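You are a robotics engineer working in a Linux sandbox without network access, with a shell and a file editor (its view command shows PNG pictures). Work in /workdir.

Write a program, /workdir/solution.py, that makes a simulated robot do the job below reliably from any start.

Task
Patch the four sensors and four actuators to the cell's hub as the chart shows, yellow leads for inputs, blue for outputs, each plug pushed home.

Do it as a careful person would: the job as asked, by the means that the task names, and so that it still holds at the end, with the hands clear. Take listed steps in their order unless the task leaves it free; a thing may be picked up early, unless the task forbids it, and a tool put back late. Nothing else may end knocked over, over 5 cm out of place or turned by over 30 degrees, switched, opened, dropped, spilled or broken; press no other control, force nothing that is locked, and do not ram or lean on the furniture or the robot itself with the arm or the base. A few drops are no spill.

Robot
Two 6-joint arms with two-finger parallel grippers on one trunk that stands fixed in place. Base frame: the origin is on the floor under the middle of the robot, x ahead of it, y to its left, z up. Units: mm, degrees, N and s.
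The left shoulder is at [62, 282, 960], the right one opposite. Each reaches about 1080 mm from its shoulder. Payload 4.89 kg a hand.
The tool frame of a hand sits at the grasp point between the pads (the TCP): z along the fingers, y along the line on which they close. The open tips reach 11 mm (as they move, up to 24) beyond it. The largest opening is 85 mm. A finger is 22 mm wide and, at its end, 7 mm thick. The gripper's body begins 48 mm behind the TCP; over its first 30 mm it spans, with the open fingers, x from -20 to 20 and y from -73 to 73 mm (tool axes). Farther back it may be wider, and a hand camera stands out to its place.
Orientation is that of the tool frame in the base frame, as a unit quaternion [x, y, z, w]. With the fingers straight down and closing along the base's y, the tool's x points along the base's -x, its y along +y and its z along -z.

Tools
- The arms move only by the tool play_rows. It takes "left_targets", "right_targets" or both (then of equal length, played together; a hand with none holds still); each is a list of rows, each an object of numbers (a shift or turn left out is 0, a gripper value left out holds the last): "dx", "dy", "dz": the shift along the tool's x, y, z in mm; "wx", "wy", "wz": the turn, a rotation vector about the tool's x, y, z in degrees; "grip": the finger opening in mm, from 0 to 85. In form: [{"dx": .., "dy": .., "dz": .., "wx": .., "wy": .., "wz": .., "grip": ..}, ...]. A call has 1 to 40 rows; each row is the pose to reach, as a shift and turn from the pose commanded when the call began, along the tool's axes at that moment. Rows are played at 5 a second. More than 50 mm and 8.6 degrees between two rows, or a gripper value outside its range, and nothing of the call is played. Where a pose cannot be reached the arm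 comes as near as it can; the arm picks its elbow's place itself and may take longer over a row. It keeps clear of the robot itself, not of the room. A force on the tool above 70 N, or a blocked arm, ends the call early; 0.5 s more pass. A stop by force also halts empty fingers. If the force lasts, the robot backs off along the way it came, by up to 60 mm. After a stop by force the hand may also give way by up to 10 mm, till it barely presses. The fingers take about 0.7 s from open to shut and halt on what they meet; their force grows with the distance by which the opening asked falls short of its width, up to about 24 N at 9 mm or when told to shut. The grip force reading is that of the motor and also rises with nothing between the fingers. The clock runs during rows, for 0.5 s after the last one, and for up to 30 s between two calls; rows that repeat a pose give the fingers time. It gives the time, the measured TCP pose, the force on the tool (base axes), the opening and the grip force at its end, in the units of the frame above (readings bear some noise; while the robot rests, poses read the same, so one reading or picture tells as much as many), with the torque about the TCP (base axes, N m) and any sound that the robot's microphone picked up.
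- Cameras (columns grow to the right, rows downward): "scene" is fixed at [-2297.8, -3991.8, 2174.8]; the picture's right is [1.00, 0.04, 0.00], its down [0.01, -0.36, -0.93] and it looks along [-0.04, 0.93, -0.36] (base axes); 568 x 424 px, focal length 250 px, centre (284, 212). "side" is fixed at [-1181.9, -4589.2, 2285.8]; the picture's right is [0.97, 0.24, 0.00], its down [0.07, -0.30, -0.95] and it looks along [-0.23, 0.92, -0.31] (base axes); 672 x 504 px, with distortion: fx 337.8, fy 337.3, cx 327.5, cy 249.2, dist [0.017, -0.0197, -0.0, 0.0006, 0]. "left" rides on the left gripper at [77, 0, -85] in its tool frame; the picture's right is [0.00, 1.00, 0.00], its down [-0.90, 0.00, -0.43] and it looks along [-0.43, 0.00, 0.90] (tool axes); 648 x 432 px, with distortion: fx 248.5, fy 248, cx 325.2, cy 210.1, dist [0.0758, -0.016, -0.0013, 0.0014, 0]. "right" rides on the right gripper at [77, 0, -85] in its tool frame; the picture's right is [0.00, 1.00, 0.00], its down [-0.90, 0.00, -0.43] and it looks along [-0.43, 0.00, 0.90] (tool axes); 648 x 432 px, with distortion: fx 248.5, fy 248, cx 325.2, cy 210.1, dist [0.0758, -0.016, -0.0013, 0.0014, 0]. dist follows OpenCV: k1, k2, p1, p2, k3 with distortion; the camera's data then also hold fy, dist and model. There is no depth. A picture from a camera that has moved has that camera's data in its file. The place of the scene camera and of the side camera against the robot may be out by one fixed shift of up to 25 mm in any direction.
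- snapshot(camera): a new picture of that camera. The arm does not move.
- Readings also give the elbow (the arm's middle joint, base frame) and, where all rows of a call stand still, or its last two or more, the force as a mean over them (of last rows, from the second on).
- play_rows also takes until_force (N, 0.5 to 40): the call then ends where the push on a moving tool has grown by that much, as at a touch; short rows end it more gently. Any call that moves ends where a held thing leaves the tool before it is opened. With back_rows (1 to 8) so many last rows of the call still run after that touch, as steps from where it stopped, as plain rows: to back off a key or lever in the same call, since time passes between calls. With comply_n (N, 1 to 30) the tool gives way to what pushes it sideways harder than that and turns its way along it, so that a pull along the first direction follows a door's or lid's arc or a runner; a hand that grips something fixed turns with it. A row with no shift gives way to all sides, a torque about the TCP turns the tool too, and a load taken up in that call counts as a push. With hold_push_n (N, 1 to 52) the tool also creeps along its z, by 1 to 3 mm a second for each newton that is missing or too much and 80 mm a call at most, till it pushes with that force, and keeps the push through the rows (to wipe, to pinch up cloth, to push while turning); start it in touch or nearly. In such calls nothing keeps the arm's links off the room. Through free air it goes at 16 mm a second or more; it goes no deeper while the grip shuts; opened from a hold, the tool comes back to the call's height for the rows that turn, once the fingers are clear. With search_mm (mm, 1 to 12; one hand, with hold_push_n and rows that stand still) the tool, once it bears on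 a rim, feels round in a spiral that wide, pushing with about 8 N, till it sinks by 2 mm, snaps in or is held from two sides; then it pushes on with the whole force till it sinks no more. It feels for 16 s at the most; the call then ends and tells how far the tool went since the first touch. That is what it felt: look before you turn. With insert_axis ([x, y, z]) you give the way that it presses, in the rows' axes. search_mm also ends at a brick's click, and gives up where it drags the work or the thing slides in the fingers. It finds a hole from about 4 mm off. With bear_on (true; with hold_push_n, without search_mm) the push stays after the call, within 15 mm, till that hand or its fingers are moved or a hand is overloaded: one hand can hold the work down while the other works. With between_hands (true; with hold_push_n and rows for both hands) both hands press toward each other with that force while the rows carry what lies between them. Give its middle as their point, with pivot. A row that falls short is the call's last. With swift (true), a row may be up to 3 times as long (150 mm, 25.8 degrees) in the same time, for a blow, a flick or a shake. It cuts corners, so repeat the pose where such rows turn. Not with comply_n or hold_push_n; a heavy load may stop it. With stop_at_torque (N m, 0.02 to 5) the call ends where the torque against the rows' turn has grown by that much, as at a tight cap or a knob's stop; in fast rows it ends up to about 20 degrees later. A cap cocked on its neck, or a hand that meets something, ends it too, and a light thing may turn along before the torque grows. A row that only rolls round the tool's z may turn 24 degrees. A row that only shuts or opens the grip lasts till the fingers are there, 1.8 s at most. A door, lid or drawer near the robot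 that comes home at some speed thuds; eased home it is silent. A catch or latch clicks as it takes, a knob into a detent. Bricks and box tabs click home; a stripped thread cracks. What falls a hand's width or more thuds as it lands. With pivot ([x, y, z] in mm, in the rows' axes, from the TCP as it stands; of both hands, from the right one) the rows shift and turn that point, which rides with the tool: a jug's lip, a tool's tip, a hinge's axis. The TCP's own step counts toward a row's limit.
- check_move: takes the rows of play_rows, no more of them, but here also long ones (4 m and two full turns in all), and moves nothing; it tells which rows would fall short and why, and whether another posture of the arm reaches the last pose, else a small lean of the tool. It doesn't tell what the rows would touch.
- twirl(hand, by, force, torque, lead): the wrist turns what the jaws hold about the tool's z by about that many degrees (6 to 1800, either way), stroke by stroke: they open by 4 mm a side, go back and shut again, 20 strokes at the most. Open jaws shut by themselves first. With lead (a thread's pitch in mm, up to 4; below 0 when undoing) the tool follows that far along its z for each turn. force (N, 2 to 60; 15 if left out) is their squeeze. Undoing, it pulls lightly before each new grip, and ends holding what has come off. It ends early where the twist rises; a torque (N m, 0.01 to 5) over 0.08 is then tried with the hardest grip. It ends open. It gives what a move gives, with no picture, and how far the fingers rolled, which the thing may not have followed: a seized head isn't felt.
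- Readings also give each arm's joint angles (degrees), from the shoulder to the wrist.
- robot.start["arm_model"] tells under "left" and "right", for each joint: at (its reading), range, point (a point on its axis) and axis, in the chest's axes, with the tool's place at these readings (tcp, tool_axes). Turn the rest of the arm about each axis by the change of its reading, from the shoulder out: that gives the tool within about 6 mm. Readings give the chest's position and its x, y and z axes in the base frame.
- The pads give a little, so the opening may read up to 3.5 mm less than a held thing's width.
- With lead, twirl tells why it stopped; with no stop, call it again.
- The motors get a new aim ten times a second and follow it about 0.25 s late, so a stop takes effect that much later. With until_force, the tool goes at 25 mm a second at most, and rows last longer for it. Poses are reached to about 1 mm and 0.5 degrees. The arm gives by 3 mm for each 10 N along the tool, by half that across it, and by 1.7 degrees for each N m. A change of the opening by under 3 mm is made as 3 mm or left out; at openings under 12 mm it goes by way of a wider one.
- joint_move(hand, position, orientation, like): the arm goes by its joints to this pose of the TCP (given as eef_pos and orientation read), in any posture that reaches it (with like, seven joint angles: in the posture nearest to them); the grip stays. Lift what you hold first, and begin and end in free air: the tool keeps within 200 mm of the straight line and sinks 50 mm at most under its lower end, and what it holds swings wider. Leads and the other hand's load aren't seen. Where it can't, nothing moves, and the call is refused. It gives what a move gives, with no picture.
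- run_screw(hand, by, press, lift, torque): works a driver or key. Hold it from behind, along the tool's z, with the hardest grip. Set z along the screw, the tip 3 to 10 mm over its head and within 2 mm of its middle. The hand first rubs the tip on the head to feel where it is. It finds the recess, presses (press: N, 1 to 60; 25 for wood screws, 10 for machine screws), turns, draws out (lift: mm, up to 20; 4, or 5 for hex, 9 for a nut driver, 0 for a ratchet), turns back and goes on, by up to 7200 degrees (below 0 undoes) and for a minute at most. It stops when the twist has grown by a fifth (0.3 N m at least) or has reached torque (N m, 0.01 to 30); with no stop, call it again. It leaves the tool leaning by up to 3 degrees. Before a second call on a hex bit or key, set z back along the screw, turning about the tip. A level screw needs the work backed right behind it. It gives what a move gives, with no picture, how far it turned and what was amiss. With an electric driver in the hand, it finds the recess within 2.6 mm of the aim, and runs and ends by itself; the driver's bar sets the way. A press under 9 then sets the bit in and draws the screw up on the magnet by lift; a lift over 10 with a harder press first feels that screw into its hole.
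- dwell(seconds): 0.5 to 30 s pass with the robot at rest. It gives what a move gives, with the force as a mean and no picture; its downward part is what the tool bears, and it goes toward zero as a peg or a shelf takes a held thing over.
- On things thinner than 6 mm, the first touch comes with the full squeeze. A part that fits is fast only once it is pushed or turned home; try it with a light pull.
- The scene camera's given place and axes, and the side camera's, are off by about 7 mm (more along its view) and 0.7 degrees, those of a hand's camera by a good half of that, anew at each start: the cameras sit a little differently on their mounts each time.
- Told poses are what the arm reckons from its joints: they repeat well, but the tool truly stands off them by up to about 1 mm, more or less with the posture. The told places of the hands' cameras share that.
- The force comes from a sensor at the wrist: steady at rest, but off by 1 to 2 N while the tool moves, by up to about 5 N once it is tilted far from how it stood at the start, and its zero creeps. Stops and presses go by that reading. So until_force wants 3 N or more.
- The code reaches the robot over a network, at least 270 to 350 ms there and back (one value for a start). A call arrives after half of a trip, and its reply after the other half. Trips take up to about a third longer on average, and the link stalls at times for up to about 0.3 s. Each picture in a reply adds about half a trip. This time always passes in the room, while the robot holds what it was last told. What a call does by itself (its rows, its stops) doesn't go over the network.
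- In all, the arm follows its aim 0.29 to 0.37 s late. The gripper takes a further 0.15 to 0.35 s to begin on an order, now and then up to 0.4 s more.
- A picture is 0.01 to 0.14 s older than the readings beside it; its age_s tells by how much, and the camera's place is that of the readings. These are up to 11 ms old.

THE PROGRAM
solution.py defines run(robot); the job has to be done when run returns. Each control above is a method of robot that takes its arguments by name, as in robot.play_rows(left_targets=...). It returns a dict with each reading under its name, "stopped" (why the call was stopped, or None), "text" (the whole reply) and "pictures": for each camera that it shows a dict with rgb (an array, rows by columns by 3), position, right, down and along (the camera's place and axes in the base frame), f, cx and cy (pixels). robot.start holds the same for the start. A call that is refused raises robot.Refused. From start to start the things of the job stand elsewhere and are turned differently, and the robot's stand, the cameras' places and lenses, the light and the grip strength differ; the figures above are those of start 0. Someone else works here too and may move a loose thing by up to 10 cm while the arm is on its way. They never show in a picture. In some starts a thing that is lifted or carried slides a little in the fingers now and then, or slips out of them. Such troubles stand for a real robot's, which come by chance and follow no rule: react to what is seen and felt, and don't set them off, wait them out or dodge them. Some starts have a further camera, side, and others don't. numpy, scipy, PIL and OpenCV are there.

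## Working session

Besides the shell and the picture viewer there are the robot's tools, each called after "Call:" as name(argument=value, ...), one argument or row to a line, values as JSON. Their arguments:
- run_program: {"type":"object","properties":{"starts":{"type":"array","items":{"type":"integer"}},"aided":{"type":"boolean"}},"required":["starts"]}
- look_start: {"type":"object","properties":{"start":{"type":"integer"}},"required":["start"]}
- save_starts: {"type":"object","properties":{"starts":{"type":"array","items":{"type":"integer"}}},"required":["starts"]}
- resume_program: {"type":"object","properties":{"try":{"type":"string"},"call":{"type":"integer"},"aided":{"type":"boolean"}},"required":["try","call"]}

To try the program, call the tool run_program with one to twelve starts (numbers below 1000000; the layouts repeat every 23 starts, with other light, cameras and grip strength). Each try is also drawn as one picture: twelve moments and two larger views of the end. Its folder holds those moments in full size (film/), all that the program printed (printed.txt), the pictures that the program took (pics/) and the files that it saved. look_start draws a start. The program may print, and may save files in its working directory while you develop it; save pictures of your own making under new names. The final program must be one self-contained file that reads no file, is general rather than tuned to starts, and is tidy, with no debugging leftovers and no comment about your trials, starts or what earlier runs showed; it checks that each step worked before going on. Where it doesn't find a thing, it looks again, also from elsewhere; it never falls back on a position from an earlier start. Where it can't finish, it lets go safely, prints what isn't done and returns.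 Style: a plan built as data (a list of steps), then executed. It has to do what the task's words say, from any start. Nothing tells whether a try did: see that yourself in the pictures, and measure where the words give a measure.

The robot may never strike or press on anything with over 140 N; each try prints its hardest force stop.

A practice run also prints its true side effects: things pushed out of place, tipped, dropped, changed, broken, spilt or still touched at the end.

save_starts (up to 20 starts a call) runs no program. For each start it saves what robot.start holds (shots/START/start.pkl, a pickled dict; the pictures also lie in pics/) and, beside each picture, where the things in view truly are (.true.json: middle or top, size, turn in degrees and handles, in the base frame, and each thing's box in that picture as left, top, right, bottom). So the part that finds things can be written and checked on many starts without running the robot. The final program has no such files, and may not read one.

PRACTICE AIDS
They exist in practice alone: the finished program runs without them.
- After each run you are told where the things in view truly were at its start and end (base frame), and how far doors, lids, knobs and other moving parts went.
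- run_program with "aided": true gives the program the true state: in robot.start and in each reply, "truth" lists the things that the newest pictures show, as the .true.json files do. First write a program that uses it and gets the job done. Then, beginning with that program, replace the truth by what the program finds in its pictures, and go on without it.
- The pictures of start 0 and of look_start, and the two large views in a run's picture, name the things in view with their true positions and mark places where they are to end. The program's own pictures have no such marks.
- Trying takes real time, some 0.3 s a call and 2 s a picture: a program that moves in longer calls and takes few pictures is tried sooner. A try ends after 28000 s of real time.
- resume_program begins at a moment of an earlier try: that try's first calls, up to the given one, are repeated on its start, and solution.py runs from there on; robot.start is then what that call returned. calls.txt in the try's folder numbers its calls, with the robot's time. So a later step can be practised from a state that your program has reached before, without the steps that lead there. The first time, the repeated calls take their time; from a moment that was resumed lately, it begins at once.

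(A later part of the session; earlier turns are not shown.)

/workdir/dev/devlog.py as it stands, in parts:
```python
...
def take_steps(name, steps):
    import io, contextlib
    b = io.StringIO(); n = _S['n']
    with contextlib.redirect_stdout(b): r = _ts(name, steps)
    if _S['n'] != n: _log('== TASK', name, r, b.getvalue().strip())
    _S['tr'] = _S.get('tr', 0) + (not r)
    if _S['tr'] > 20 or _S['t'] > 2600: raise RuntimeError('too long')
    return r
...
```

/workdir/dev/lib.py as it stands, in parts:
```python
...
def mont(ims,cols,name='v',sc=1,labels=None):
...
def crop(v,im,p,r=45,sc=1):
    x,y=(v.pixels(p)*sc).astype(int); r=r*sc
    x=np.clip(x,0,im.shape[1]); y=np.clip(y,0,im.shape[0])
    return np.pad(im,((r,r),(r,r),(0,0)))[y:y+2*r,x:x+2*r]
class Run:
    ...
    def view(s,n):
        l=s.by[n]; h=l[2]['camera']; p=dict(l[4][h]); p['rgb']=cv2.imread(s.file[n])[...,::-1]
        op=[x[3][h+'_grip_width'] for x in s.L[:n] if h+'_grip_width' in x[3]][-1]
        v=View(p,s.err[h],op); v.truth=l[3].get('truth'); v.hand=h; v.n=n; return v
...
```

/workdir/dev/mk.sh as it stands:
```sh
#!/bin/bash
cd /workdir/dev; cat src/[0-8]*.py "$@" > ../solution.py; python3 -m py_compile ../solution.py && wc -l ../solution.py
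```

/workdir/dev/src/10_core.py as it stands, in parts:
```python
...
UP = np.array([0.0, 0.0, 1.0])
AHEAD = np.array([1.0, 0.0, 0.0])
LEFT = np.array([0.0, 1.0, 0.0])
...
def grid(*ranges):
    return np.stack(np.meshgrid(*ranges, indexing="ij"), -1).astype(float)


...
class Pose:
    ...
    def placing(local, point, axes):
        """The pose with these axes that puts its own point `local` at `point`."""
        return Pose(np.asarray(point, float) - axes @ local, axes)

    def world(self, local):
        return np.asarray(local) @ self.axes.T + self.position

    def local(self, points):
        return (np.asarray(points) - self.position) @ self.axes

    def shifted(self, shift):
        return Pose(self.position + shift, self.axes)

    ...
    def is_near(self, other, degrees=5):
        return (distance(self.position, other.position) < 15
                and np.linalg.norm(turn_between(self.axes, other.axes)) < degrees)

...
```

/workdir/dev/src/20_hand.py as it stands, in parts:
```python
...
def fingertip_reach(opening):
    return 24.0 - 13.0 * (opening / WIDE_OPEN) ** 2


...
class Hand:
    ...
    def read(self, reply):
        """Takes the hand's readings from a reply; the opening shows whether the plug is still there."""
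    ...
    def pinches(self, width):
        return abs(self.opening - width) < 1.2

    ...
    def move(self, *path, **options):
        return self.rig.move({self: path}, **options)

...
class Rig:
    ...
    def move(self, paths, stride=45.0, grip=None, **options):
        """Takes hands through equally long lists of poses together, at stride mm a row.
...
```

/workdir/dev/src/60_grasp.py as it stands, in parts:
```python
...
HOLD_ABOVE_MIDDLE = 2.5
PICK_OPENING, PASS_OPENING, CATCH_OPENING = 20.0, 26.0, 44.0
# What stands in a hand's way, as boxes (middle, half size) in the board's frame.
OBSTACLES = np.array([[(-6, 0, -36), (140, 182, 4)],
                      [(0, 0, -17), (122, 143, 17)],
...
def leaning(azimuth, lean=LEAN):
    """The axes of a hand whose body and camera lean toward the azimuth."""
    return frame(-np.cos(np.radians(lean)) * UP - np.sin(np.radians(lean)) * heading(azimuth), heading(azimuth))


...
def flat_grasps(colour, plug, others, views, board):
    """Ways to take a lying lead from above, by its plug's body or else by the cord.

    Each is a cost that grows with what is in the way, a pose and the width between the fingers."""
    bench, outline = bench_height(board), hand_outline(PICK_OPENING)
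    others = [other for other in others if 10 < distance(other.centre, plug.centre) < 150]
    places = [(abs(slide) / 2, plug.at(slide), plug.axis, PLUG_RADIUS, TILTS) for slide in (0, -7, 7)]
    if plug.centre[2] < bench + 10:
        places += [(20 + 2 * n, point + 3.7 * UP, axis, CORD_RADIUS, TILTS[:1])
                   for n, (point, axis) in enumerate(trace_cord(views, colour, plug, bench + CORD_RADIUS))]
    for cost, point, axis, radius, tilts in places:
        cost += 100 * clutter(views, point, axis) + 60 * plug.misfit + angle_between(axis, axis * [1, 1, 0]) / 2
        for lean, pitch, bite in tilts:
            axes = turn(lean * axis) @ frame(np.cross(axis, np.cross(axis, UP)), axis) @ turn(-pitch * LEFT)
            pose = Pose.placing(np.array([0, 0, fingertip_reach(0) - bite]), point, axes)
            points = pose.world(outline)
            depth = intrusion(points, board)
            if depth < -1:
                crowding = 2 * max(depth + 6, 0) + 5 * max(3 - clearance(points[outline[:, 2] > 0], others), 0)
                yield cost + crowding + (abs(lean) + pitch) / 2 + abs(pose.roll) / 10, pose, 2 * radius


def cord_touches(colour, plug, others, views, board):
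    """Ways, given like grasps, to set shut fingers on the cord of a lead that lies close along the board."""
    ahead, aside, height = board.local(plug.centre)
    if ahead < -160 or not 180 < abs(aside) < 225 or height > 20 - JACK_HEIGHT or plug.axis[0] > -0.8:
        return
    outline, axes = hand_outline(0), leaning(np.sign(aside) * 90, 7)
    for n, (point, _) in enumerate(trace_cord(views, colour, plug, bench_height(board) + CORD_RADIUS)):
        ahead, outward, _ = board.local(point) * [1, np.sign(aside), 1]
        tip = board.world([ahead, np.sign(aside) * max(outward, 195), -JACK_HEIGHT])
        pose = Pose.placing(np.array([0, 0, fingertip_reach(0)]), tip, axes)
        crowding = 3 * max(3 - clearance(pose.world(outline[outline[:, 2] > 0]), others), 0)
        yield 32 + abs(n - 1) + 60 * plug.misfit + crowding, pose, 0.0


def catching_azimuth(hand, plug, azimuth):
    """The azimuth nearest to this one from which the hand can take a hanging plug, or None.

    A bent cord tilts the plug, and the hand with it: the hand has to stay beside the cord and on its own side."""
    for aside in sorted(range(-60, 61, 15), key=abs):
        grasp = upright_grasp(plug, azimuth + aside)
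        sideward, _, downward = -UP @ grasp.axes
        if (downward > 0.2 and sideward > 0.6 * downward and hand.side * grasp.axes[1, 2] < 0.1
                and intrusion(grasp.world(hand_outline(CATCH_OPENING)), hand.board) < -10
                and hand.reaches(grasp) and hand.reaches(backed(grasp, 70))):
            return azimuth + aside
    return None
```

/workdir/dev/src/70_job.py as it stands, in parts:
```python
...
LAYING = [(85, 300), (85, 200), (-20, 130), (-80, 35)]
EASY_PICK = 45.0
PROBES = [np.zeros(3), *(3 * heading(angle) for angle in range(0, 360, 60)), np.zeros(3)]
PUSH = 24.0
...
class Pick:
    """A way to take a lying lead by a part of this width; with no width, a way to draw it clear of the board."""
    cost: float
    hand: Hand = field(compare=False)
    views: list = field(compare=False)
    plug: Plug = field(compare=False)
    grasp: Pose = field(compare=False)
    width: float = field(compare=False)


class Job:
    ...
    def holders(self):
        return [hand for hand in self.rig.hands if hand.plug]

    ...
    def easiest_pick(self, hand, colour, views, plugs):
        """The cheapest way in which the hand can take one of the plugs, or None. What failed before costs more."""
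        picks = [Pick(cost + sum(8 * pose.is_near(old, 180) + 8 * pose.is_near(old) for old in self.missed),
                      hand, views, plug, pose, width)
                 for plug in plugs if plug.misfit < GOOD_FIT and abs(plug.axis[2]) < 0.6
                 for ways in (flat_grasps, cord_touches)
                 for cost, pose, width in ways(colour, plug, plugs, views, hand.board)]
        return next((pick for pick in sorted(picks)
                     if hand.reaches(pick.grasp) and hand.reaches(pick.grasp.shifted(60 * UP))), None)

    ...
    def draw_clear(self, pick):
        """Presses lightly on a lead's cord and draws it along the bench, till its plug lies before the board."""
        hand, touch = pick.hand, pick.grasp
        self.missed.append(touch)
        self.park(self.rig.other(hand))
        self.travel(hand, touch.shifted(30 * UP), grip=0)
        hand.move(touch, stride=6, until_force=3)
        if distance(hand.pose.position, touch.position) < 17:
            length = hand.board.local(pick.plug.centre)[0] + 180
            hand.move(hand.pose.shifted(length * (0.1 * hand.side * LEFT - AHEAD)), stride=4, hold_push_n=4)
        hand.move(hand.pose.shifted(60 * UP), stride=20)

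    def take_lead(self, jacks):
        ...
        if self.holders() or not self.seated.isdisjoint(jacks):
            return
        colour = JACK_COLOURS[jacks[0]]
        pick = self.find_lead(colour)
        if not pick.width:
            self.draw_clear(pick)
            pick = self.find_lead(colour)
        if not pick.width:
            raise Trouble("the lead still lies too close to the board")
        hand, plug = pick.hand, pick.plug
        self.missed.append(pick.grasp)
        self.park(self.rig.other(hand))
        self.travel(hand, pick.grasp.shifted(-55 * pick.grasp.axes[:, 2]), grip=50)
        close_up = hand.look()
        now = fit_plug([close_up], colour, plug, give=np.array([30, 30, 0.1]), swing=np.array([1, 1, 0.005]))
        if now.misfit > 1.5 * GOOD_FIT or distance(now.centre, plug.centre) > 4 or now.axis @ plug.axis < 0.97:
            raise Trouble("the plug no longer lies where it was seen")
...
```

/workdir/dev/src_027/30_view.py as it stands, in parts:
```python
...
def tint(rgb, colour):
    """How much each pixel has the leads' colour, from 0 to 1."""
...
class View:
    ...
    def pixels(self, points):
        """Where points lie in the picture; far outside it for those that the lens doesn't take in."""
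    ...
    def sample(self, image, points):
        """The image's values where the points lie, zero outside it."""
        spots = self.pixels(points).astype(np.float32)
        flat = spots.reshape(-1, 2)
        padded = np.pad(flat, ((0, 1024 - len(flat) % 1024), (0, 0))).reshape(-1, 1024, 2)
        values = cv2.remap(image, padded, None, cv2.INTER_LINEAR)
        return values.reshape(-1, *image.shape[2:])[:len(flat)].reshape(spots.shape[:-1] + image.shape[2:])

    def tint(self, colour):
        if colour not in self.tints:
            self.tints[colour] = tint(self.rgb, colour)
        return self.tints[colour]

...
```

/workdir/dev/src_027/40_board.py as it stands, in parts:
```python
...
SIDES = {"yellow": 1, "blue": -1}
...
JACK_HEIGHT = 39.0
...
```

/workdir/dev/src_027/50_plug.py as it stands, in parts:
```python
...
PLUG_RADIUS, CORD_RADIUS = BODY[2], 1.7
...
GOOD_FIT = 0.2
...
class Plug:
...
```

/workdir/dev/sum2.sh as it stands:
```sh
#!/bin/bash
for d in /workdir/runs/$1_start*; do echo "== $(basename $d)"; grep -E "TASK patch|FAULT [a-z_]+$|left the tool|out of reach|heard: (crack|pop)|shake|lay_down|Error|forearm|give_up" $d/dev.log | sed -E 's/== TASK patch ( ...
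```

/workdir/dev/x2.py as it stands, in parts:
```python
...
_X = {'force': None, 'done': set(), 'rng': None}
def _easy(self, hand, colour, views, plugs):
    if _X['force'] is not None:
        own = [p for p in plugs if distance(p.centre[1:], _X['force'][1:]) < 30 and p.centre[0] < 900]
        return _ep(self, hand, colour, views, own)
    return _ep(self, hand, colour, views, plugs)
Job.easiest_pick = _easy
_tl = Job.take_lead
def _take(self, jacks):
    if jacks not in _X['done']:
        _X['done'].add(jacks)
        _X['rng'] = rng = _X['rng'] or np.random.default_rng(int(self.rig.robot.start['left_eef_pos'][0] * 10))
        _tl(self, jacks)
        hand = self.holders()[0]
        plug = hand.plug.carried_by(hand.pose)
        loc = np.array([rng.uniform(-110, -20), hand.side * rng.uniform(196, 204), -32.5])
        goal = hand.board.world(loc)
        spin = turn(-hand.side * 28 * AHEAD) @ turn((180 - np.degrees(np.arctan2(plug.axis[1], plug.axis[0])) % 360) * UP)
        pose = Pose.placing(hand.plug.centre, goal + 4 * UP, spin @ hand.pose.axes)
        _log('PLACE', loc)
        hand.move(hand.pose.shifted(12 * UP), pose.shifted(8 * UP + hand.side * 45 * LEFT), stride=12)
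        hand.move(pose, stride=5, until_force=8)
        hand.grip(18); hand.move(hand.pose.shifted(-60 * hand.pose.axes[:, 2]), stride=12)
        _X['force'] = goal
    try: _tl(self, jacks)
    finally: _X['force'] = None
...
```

```bash
cd /workdir/dev; for s in 126 130; do echo "=== $s"; grep -E "draw_clear|== TASK .* False|-> find_lead" ../runs/029_start$s/dev.log | sed -E 's/== TASK patch //; s/False [^:]*: //; s/draw_clear \(cost.*/DRAW/; s/,Pose.*,/ /' | cut -c1-130 | grep -A1 -E "DRAW| to " | head -48; done
```

```text
=== 126
[47 89] DRAW
[68 143]   -> find_lead cost 28 (left,P[688.1 267.1 757.8][ 21. -95.  21.]m0.18 13.00)
--
[208 439] DRAW
[216 461]   -> find_lead cost 7 (left,P[646.1 253.7 745.7][-98. -19.   0.]m0.10 13.00)
--
[349 721] BELT MOTOR to OUT 2 no loose blue lead is in sight and in reach
[374 771]   -> find_lead cost 44 (right,P[1010.2 -338.1  745. ][ 78. -63.  -0.]m0.09 3.40)
--
[489 997] DRAW
[510 1052]   -> find_lead cost 28 (left,P[644.4 273.3 745.7][-93. -36.  -0.]m0.16 13.00)
[517 1068] PRESSURE to IN 3 the fingers didn't get the lead
[521 1073]   -> find_lead cost 31 (left,P[932.2 346.2 749.2][97. 22. -6.]m0.13 13.00)
[523 1084] PRESSURE to IN 3 the plug no longer lies where it was seen
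[539 1117]   -> find_lead cost 40 (left,P[641.  273.4 745.7][-96. -29.  -0.]m0.18 13.00)
[640 1318] BEACON to OUT 3 no loose blue lead is in sight and in reach
[690 1404] BEACON to OUT 3 no loose blue lead is in sight and in reach
[740 1505] BEACON to OUT 3 no loose blue lead is in sight and in reach
[790 1604] BEACON to OUT 3 no loose blue lead is in sight and in reach
[840 1701] BEACON to OUT 3 no loose blue lead is in sight and in reach
[890 1801] BEACON to OUT 3 no loose blue lead is in sight and in reach
[940 1896] BEACON to OUT 3 no loose blue lead is in sight and in reach
[990 1987] BEACON to OUT 3 no loose blue lead is in sight and in reach
[1040 2090] BEACON to OUT 3 no loose blue lead is in sight and in reach
[1090 2190] BEACON to OUT 3 no loose blue lead is in sight and in reach
[1140 2292] BEACON to OUT 3 no loose blue lead is in sight and in reach
[1190 2393] BEACON to OUT 3 no loose blue lead is in sight and in reach
[1203 2421]   -> find_lead cost 42 (left,P[712.3 280.5 745.7][100.   6.   0.]m0.10 3.40)
[1210 2439] PROXIMITY to IN 4 the fingers didn't get the lead
[1259 2534]   -> find_lead cost 49 (left,P[708.4 277.9 745.7][ 99. -11.   0.]m0.10 3.40)
=== 130
[187 370] DRAW
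[195 395]   -> find_lead cost 8 (left,P[650.  193.4 746.3][-93. -38.   0.]m0.10 13.00)
--
[380 759] PRESSURE to IN 3 no loose yellow lead is in sight and in reach
[389 776]   -> find_lead cost 44 (left,P[755.3 208.4 748.3][-93. -25.  27.]m0.20 0.00)
[389 776] DRAW
[397 803]   -> find_lead cost 7 (left,P[645.9 215.6 746.3][-99. -16.   0.]m0.10 13.00)
--
[512 1026] BEACON to OUT 3 no loose blue lead is in sight and in reach
[562 1115]   -> find_lead cost 49 (right,P[1012.9 -303.6  745.6][ 88. -48.  -0.]m0.10 3.40)
[571 1142] BEACON to OUT 3 the fingers didn't get the lead
[620 1228] BEACON to OUT 3 no loose blue lead is in sight and in reach
[670 1320] BEACON to OUT 3 no loose blue lead is in sight and in reach
[720 1408] BEACON to OUT 3 no loose blue lead is in sight and in reach
[770 1490] BEACON to OUT 3 no loose blue lead is in sight and in reach
[820 1588] BEACON to OUT 3 no loose blue lead is in sight and in reach
[870 1684] BEACON to OUT 3 no loose blue lead is in sight and in reach
[920 1782] BEACON to OUT 3 no loose blue lead is in sight and in reach
[970 1884] BEACON to OUT 3 no loose blue lead is in sight and in reach
[1020 1975] BEACON to OUT 3 no loose blue lead is in sight and in reach
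[1070 2063] BEACON to OUT 3 no loose blue lead is in sight and in reach
[1075 2073]   -> find_lead cost 7 (left,P[700.4 253.  746.3][-99. -11.   0.]m0.10 13.00)
--
[1089 2104] DRAW
[1097 2130]   -> find_lead cost 7 (left,P[646.9 216.7 746.3][-99. -16.   0.]m0.10 13.00)
[1198 2341] GRIPPER VALVE to OUT 4 no loose blue lead is in sight and in reach
[1248 2441] GRIPPER VALVE to OUT 4 no loose blue lead is in sight and in reach
[1298 2533] GRIPPER VALVE to OUT 4 no loose blue lead is in sight and in reach
[1348 2624] GRIPPER VALVE to OUT 4 no loose blue lead is in sight and in reach
```

```bash
cd /workdir/dev; for s in 126 130; do grep -E "PLACE" ../runs/029_start$s/dev.log | tr '\n' ' '; echo; done; grep -E "^\[(59[0-9]|6[01][0-9]) .*find_plugs" ../runs/029_start126/dev.log | cut -c1-250; grep -E "^\[(4[67][0-9]|5[12][0-9]) .*find_plugs" ../runs/029_start130/dev.log | cut -c1-250; cat > v1.py <<'E'
from lib import *
ims=[];lab=[]
for name,ns in (('029_start126',(300,592)),('029_start130',(464,622))):
    R=Run(name)
    for n in ns:
        k=min(x for x in R.file if x>n); ims.append(R.view(k).rgb); lab.append(name+' '+str(k))
mont(ims,2,labels=lab)
E
python3 v1.py
```

```text
[39 74] PLACE [-21.8 198.9 -32.5] [130 277] PLACE [ -55.8 -200.7  -32.5] [200 422] PLACE [-47.8 198.  -32.5] [296 628] PLACE [ -63.5 -200.5  -32.5] [436 903] PLACE [-50.8 201.  -32.5] 
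[39 70] PLACE [-74.8 202.9 -32.5] [109 212] PLACE [ -60.  -197.5  -32.5] [179 355] PLACE [-45.1 200.  -32.5] [257 523] PLACE [ -34.1 -203.9  -32.5] [327 669] PLACE [-57.8 201.5 -32.5] [459 931] PLACE [ -80.1 -201.6  -32.5] [1081 2090] PLACE [-88.3 201.4 -32.5] 
[595 1238]    find_plugs (P[1050.5 -272.9  745. ][ 92. -39.  -4.]m0.10,P[1044.8 -242.9  745.1][ 99. -12.  -3.]m0.10,P[728.8 -45.2 787.7][-11. -54. -83.]m0.21,P[858.4 -46.2 800.1][76. 63. 13.]m0.23,P[853.4  37.8 788.3][-20. -35. -91.]m0.25,P[728.4 -48
[599 1246]    find_plugs (P[1050.4 -272.5  744.8][ 91. -41.   0.]m0.11,P[1044.6 -242.5  745. ][ 99. -12.  -2.]m0.11,P[858.9 -45.7 787.9][-17. -52. -84.]m0.21,P[854.   36.  790.2][ -7. -45. -89.]m0.24,P[ 763.4 -146.3  748.7][-63.  76. -14.]m0.34,P[ 76
[603 1254]    find_plugs (P[1051.8 -271.7  744.4][ 93. -35.  -6.]m0.11,P[1045.8 -241.9  744.8][ 99.  -5. -10.]m0.11,P[ 762.9 -148.8  749.3][-64.  77.   3.]m0.29,P[ 768.4 -161.9  753.2][ 72. -45. -53.]m0.30)
[607 1264]    find_plugs (P[852.6  38.4 790.1][-26.  -9. -96.]m0.18,P[899.4  36.9 794.4][-83. -16. -53.]m0.25,P[853.3 -43.8 798.6][-57.   6. -82.]m0.30,P[ 764.3 -146.5  751. ][-51.  54. -67.]m0.30,P[729.4 -44.7 780.7][-57.  82.  -8.]m0.36)
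[611 1271]    find_plugs (P[ 763.3 -147.9  750.1][-37.  72. -59.]m0.29)
[615 1279]    find_plugs (P[1050.6 -272.3  744.8][ 92. -39.  -6.]m0.09,P[1045.3 -242.3  744.5][ 99. -11.  -8.]m0.10)
[467 947]    find_plugs (P[1010.2 -303.8  748.5][ 88. -47.  -6.]m0.10,P[1012.3 -326.2  747.9][ 86. -52.  -5.]m0.10,P[856.8 -97.9 801.6][74. 55. 37.]m0.22,P[728.2 -97.4 791.2][-13. -53. -84.]m0.23,P[851.7 -15.2 791. ][-27. -37. -89.]m0.26,P[ 727.6 -10
[471 954]    find_plugs (P[1013.  -325.8  747.8][ 85. -52.  -7.]m0.10,P[1011.8 -303.4  747.5][ 88. -47. -11.]m0.10,P[858.3 -97.2 790.6][-14. -53. -84.]m0.22,P[853.9 -16.1 792.2][ -9. -44. -90.]m0.22,P[852.7 -23.7 804.2][20. 90. 39.]m0.28,P[ 857.3 -10
[475 961]    find_plugs (P[1010.4 -326.6  749.9][ 84. -55.  -1.]m0.17,P[ 991.  -322.8  766.5][ -1. 100.  -5.]m0.32,P[ 739.5 -194.2  753.5][-75.  66.  -6.]m0.33,P[ 864.6 -226.5  744.8][-66.  71. -27.]m0.38)
[479 971]    find_plugs (P[851.8 -11.8 791.3][-40.  -9. -91.]m0.19,P[899.2 -13.2 793.6][-79. -26. -56.]m0.27,P[ 742.3 -188.5  758.6][ 71. -62. -33.]m0.31,P[ 737.7 -182.5  765.8][-86.  15. -48.]m0.32,P[853.9 -92.8 809.2][90. 10. 43.]m0.32,P[729.2 -94.
[512 1026]    find_plugs ()
[517 1035]    find_plugs (P[1011.7 -303.9  747.1][ 88. -48.  -4.]m0.10,P[1013.3 -326.4  747.1][ 86. -51.  -6.]m0.10,P[728.3 -96.5 789.7][-13. -55. -83.]m0.23,P[853.3 -12.3 787.8][-28. -38. -88.]m0.27,P[ 727.5 -100.3  801.1][22. 97. 14.]m0.29,P[ 738.2
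[521 1043]    find_plugs (P[1014.9 -326.3  744.9][ 85. -52.  -9.]m0.10,P[1012.9 -303.6  745.5][ 87. -48.  -9.]m0.10,P[858.2 -96.8 790.2][-14. -52. -84.]m0.22,P[854.  -15.  791.1][ -9. -43. -90.]m0.22,P[ 857.4 -100.   800.9][29. 95. 15.]m0.28,P[906.9 
[525 1050]    find_plugs (P[1010.9 -326.2  749.3][ 88. -46. -13.]m0.16,P[ 996.5 -319.6  761.1][28. 96. -6.]m0.31,P[ 745.6 -202.4  756.9][ 85. -27. -44.]m0.32,P[ 739.6 -192.6  752. ][-76.  65.  -6.]m0.33,P[ 982.9 -325.2  773.4][-21.  98.   1.]m0.35,P[
[529 1059]    find_plugs (P[851.7 -11.8 791.8][-40.  -7. -91.]m0.20,P[899.3 -13.5 793.5][-79. -28. -55.]m0.27,P[ 741.2 -189.3  756.7][ 65. -69. -33.]m0.30,P[ 737.7 -182.7  765.8][-87.  18. -46.]m0.33,P[728.5 -94.7 781.6][-61.  79. -10.]m0.34,P[855.2 
```

View /workdir/view/v.png

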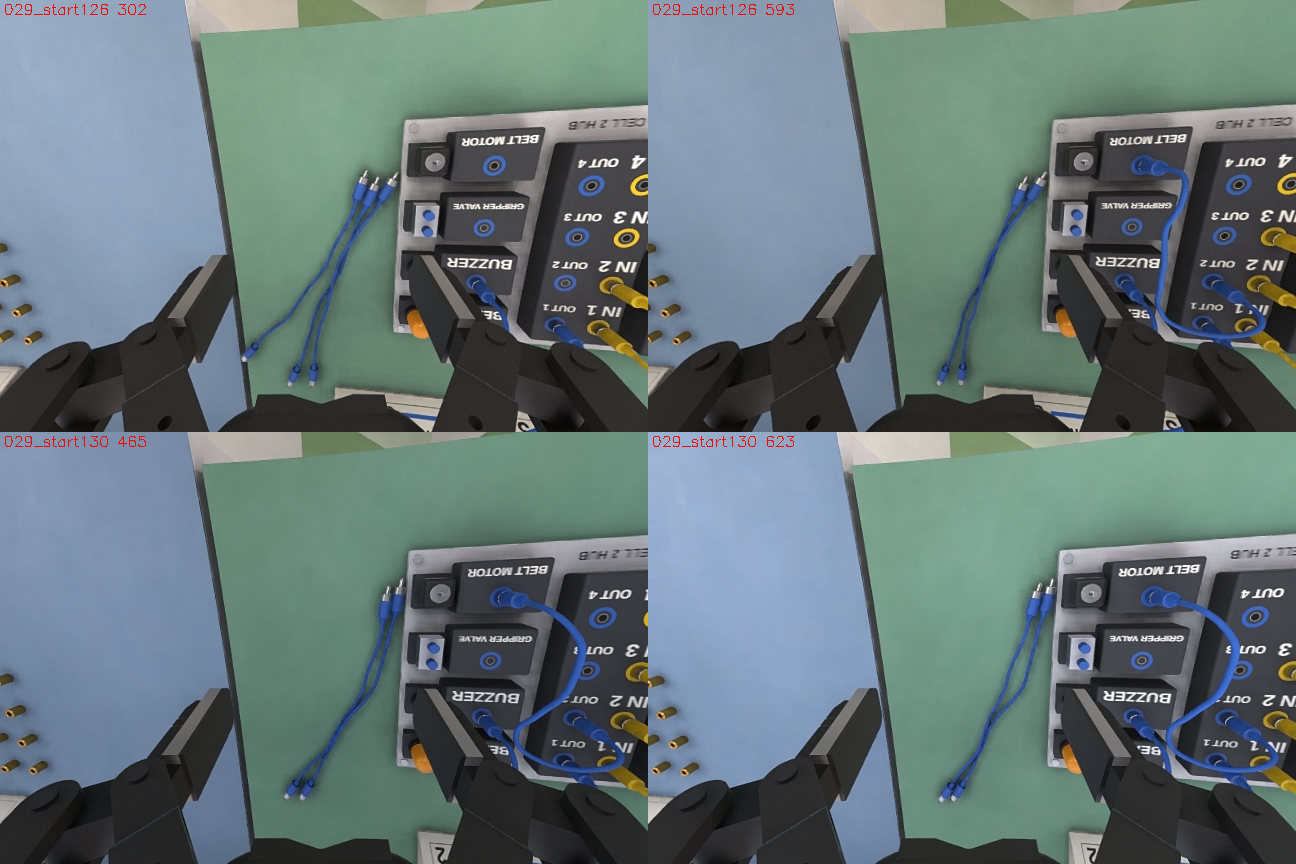

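```bash
cd /workdir/dev; python3 - <<'E'
p='src/60_grasp.py'; s=open(p).read()
def rep(a,b):
    global s
    assert s.count(a)==1,a
    s=s.replace(a,b)
a=s.index('def cord_touches'); b=s.index('def catching_azimuth')
s=s[:a]+'''def cord_touches(colour, views, board, side):
    """Ways, given like grasps, to set shut fingers on a lone stretch of cord on this side of the board.

    In place of the plug stands the lead's nearest point."""
    spots = grid(np.arange(-250, 120), side * np.arange(170, 430), [CORD_RADIUS - JACK_HEIGHT])[:, :, 0]
    coloured = np.min([view.sample(view.tint(colour), board.world(spots)) for view in views], axis=0)
    widths, stretch = cv2.boxFilter(coloured, -1, (25, 1), normalize=False), np.ones((21, 1))
    lone = (coloured > 0.5) & (cv2.erode(widths, stretch) > 1.2) & (cv2.dilate(widths, stretch) < 7)
    _, leads = cv2.connectedComponents(cv2.dilate((coloured > 0.3).astype(np.uint8), np.ones((7, 3))))
    for (ahead, aside, _), lead in zip(spots[::12][lone[::12]], leads[::12][lone[::12]]):
        end = spots[leads == lead][0]
        tip = board.world([ahead, side * max(side * aside, 195), -JACK_HEIGHT])
        pose = Pose.placing(np.array([0, 0, fingertip_reach(0)]), tip, leaning(side * 90, 7))
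        yield EASY_PICK + abs(ahead - end[0] - 55) / 10, Plug(board.world(end), -AHEAD), pose, 0.0


'''+s[b:]
rep('a pose and the width between the fingers','the plug, a pose and the width between the fingers')
rep('''abs(pose.roll) / 10, pose, 2 * radius''','''abs(pose.roll) / 10, plug, pose, 2 * radius''')
rep('PICK_OPENING, PASS_OPENING, CATCH_OPENING = 20.0, 26.0, 44.0\n','PICK_OPENING, PASS_OPENING, CATCH_OPENING = 20.0, 26.0, 44.0\nEASY_PICK = 45.0\n')
open(p,'w').write(s)
p='src/70_job.py'; s=open(p).read()
rep('EASY_PICK = 45.0\n','')
a=s.index('        picks = [Pick(cost'); b=s.index('        return next((pick')
s=s[:a]+'''        ways = [way for plug in plugs if plug.misfit < GOOD_FIT and abs(plug.axis[2]) < 0.6
                for way in flat_grasps(colour, plug, plugs, views, hand.board)]
        ways += cord_touches(colour, views, hand.board, hand.side)
        picks = [Pick(cost + sum(8 * pose.is_near(old, 180) + 8 * pose.is_near(old) for old in self.missed),
                      hand, views, plug, pose, width) for cost, plug, pose, width in ways]
'''+s[b:]
open(p,'w').write(s)
E
cat > v1.py <<'E'
from lib import *
ims=[];lab=[]
for name,n,col in (('028_start126',47,'yellow'),('028_start126',420,'yellow'),('028_start130',187,'yellow'),('028_start130',392,'yellow'),('023_start126',363,'yellow'),('028_start117',203,'yellow'),('029_start126',595,'blue'),('029_start130',467,'blue'),('029_start130',471,'blue'),('029_start130',475,'blue'),('029_start126',607,'blue'),('029_start126',615,'blue')):
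    R=Run(name); ns=[x for x in R.file if x<=n][-2:]; vs=[R.view(k) for k in ns]; b=R.boards[vs[0].hand]
    v=vs[0]; im=cv2.resize(v.rgb,None,fx=2,fy=2,interpolation=cv2.INTER_CUBIC); t=time.time()
    T=sorted(cord_touches(col,vs,b,SIDES[col]),key=lambda t:t[0])
    print(name,n,len(T),round(time.time()-t,2),[(round(c),b.local(pose.world([0,0,24])).round()[:2],b.local(e.centre)[0].round()) for c,e,pose,w in T[:2]])
    for i,(c,e,pose,w) in enumerate(T):
        cv2.circle(im,tuple((v.pixels(pose.world([0,0,24]))*2).astype(int).tolist()),1,(255,255,255),-1)
    for i,(c,e,pose,w) in enumerate(T[:1]):
        pts=pose.world([[11,6,24],[11,-6,24],[-11,-6,24],[-11,6,24]])
        cv2.polylines(im,[(v.pixels(pts)*2+.5).astype(np.int32)],True,(255,0,255*i),1)
        cv2.circle(im,tuple((v.pixels(e.centre)*2).astype(int).tolist()),3,(255,0,0),-1)
    ims.append(crop(v,im,b.world([-20,SIDES[col]*235,-39]),80,2)); lab.append(name+' '+str(n))
mont(ims,4,labels=lab)
E
python3 v1.py
```

```text
028_start126 47 140 0.35 [(45, array([-94., 410.]), np.float64(-147.0)), (45, array([-94., 411.]), np.float64(-147.0))]
028_start126 420 95 0.27 [(48, array([-22., 195.]), np.float64(-102.0)), (48, array([-22., 195.]), np.float64(-102.0))]
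028_start130 187 109 0.29 [(45, array([-130.,  270.]), np.float64(-188.0)), (45, array([-130.,  271.]), np.float64(-188.0))]
028_start130 392 84 0.24 [(47, array([-58., 195.]), np.float64(-129.0)), (48, array([-46., 195.]), np.float64(-129.0))]
023_start126 363 60 0.19 [(46, array([-46., 197.]), np.float64(-95.0)), (46, array([-46., 198.]), np.float64(-95.0))]
028_start117 203 223 0.25 [(45, array([-118.,  359.]), np.float64(-174.0)), (45, array([-118.,  360.]), np.float64(-174.0))]
029_start126 595 9 0.05 [(45, array([ -22., -224.]), np.float64(-77.0)), (46, array([ -34., -228.]), np.float64(-77.0))]
029_start130 467 39 0.14 [(45, array([ -46., -200.]), np.float64(-103.0)), (45, array([ -46., -201.]), np.float64(-103.0))]
029_start130 471 42 0.15 [(46, array([ -46., -199.]), np.float64(-96.0)), (46, array([ -46., -200.]), np.float64(-96.0))]
029_start130 475 9 0.05 [(49, array([ -10., -222.]), np.float64(-102.0)), (49, array([ -10., -223.]), np.float64(-102.0))]
029_start126 607 4 0.11 [(47, array([   2., -242.]), np.float64(-75.0)), (47, array([   2., -243.]), np.float64(-75.0))]
029_start126 615 8 0.1 [(46, array([  98., -285.]), np.float64(32.0)), (46, array([  98., -286.]), np.float64(32.0))]
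```

View /workdir/view/v.png

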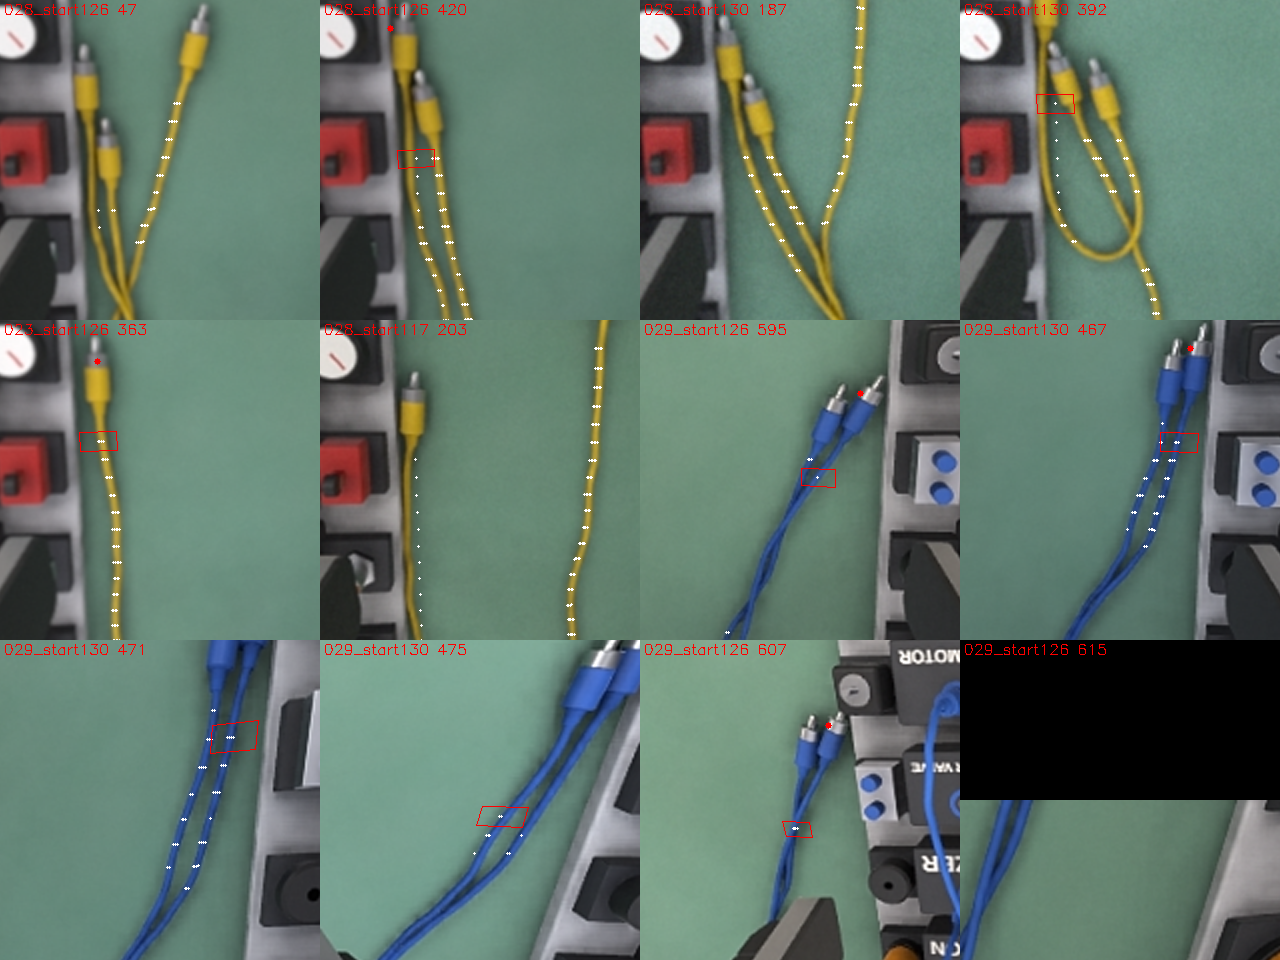

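```bash
cd /workdir/dev; python3 - <<'E'
p='src/60_grasp.py'; s=open(p).read()
def rep(a,b):
    global s
    assert s.count(a)==1,a
    s=s.replace(a,b)
a=s.index('def cord_touches'); b=s.index('def catching_azimuth')
s=s[:a]+'''def cord_touches(colour, views, board, side):
    """Ways, given like grasps, to set shut fingers on a lone stretch of cord on this side of the board.

    In place of the plug stands the lead's nearest point."""
    spots = board.world(grid(np.arange(-250, 120), side * np.arange(180, 430), [-JACK_HEIGHT])[:, :, 0])
    coloured = np.min([view.sample(view.tint(colour), spots + CORD_RADIUS * UP) for view in views], axis=0)
    under, about = (cv2.boxFilter(coloured, -1, (width, 1), normalize=False) for width in (17, 27))
    least, most = cv2.erode(under, np.ones((21, 1))), cv2.dilate(about, np.ones((21, 1)))
    _, leads, boxes, _ = cv2.connectedComponentsWithStats(cv2.dilate(np.uint8(coloured > 0.3), np.ones((7, 19))))
    for spot in product(range(0, len(spots), 12), range(15, spots.shape[1], 3)):
        if least[spot] > 1.5 and most[spot] < 9:
            end = boxes[leads[spot], cv2.CC_STAT_TOP]
            pose = Pose.placing(np.array([0, 0, fingertip_reach(0)]), spots[spot], leaning(side * 90, 7))
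            cost = EASY_PICK + end / 30 + abs(spot[0] - end - 55) / 15 + 2 * most[spot] - least[spot]
            yield cost, Plug(spots[end, spot[1]], -AHEAD), pose, 0.0


'''+s[b:]
open(p,'w').write(s)
p='src/70_job.py'; s=open(p).read()
rep('''        """Presses lightly on a lead's cord and draws it along the bench, till its plug lies before the board."""''',
'''        """Presses lightly on a lead's cord and slides it along the bench: till its end lies before the board,
        or a little way back if it is there already."""''')
rep('''            length = hand.board.local(pick.plug.centre)[0] + 180
            hand.move(hand.pose.shifted(length * (0.1 * hand.side * LEFT - AHEAD)), stride=4, hold_push_n=4)''',
'''            length = hand.board.local(pick.plug.centre)[0] + 195
            shift = 12 * hand.side * LEFT - (min(length, 130) if length > 30 else -45) * AHEAD
            hand.move(hand.pose.shifted(shift), stride=4, hold_push_n=4)''')
rep('"the lead still lies too close to the board"','"no lead lies where the fingers can get round it"')
rep('a way to draw it clear of the board.','a way to draw it clear.')
open(p,'w').write(s)
E
sed -i 's/for i,(c,e,pose,w) in enumerate(T):/for i,(c,e,pose,w) in enumerate(T[:0]):/' v1.py; python3 v1.py
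```

```text
028_start126 47 151 0.09 [(54, array([-94., 411.]), np.float64(-147.0)), (54, array([-94., 414.]), np.float64(-147.0))]
028_start126 420 100 0.12 [(57, array([-10., 210.]), np.float64(-102.0)), (57, array([-10., 213.]), np.float64(-102.0))]
028_start130 187 138 0.12 [(52, array([-142.,  267.]), np.float64(-188.0)), (52, array([-142.,  270.]), np.float64(-188.0))]
028_start130 392 67 0.07 [(57, array([-34., 213.]), np.float64(-129.0)), (57, array([-22., 240.]), np.float64(-129.0))]
023_start126 363 79 0.11 [(55, array([-46., 195.]), np.float64(-95.0)), (55, array([-46., 198.]), np.float64(-95.0))]
028_start117 203 192 0.13 [(53, array([-118.,  357.]), np.float64(-174.0)), (53, array([-118.,  360.]), np.float64(-174.0))]
029_start126 595 40 0.11 [(61, array([ -34., -228.]), np.float64(-77.0)), (61, array([ -34., -231.]), np.float64(-77.0))]
029_start130 467 69 0.1 [(56, array([ -46., -195.]), np.float64(-103.0)), (57, array([ -10., -204.]), np.float64(-103.0))]
029_start130 471 78 0.11 [(56, array([ -46., -195.]), np.float64(-96.0)), (57, array([   2., -207.]), np.float64(-96.0))]
029_start130 475 24 0.1 [(59, array([   2., -228.]), np.float64(-102.0)), (60, array([ -10., -225.]), np.float64(-102.0))]
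029_start126 607 31 0.1 [(60, array([   2., -243.]), np.float64(-75.0)), (60, array([   2., -246.]), np.float64(-75.0))]
029_start126 615 21 0.08 [(60, array([ 110., -294.]), np.float64(32.0)), (61, array([  98., -288.]), np.float64(32.0))]
```

View /workdir/view/v.png

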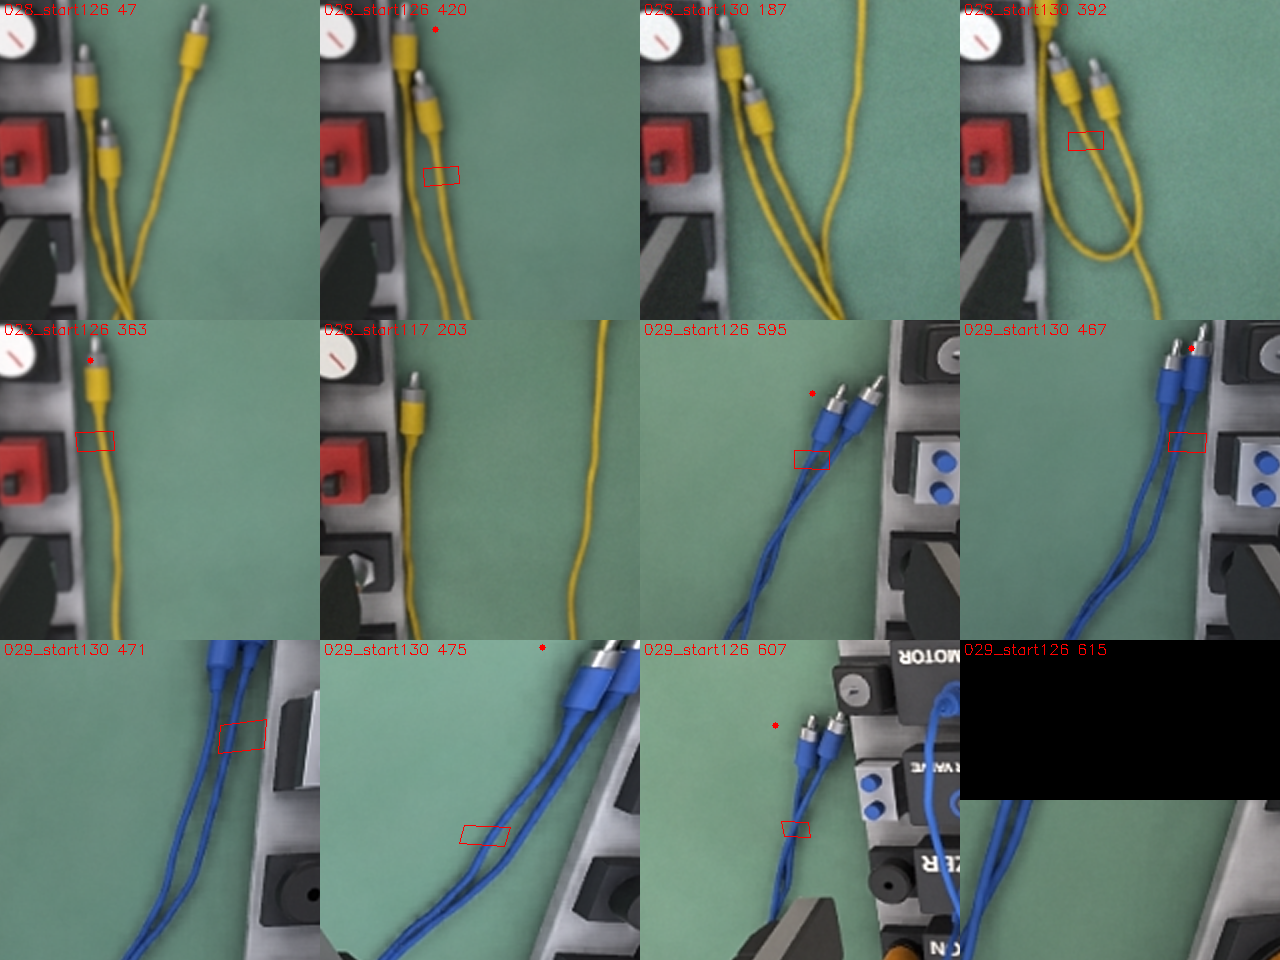

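```bash
cd /workdir/dev; python3 - <<'E'
s=open('x2.py').read()
a=s.index('def _easy'); b=s.index('_tl = Job')
s=s[:a]+s[b:]
s=s.replace("""        _X['done'].add(jacks)
""","").replace("""        hand = self.holders()[0]
""","""        hand = self.holders()[0]; _X['done'].add(jacks)
        if not hand.pinches(13): return
""")
open('x2.py','w').write(s)
E
sed -i "s/_S\['t'\] > 2600/_S['t'] > 3200/" devlog.py; ./mk.sh devlog.py x2.py
```

```text
1596 ../solution.py
```

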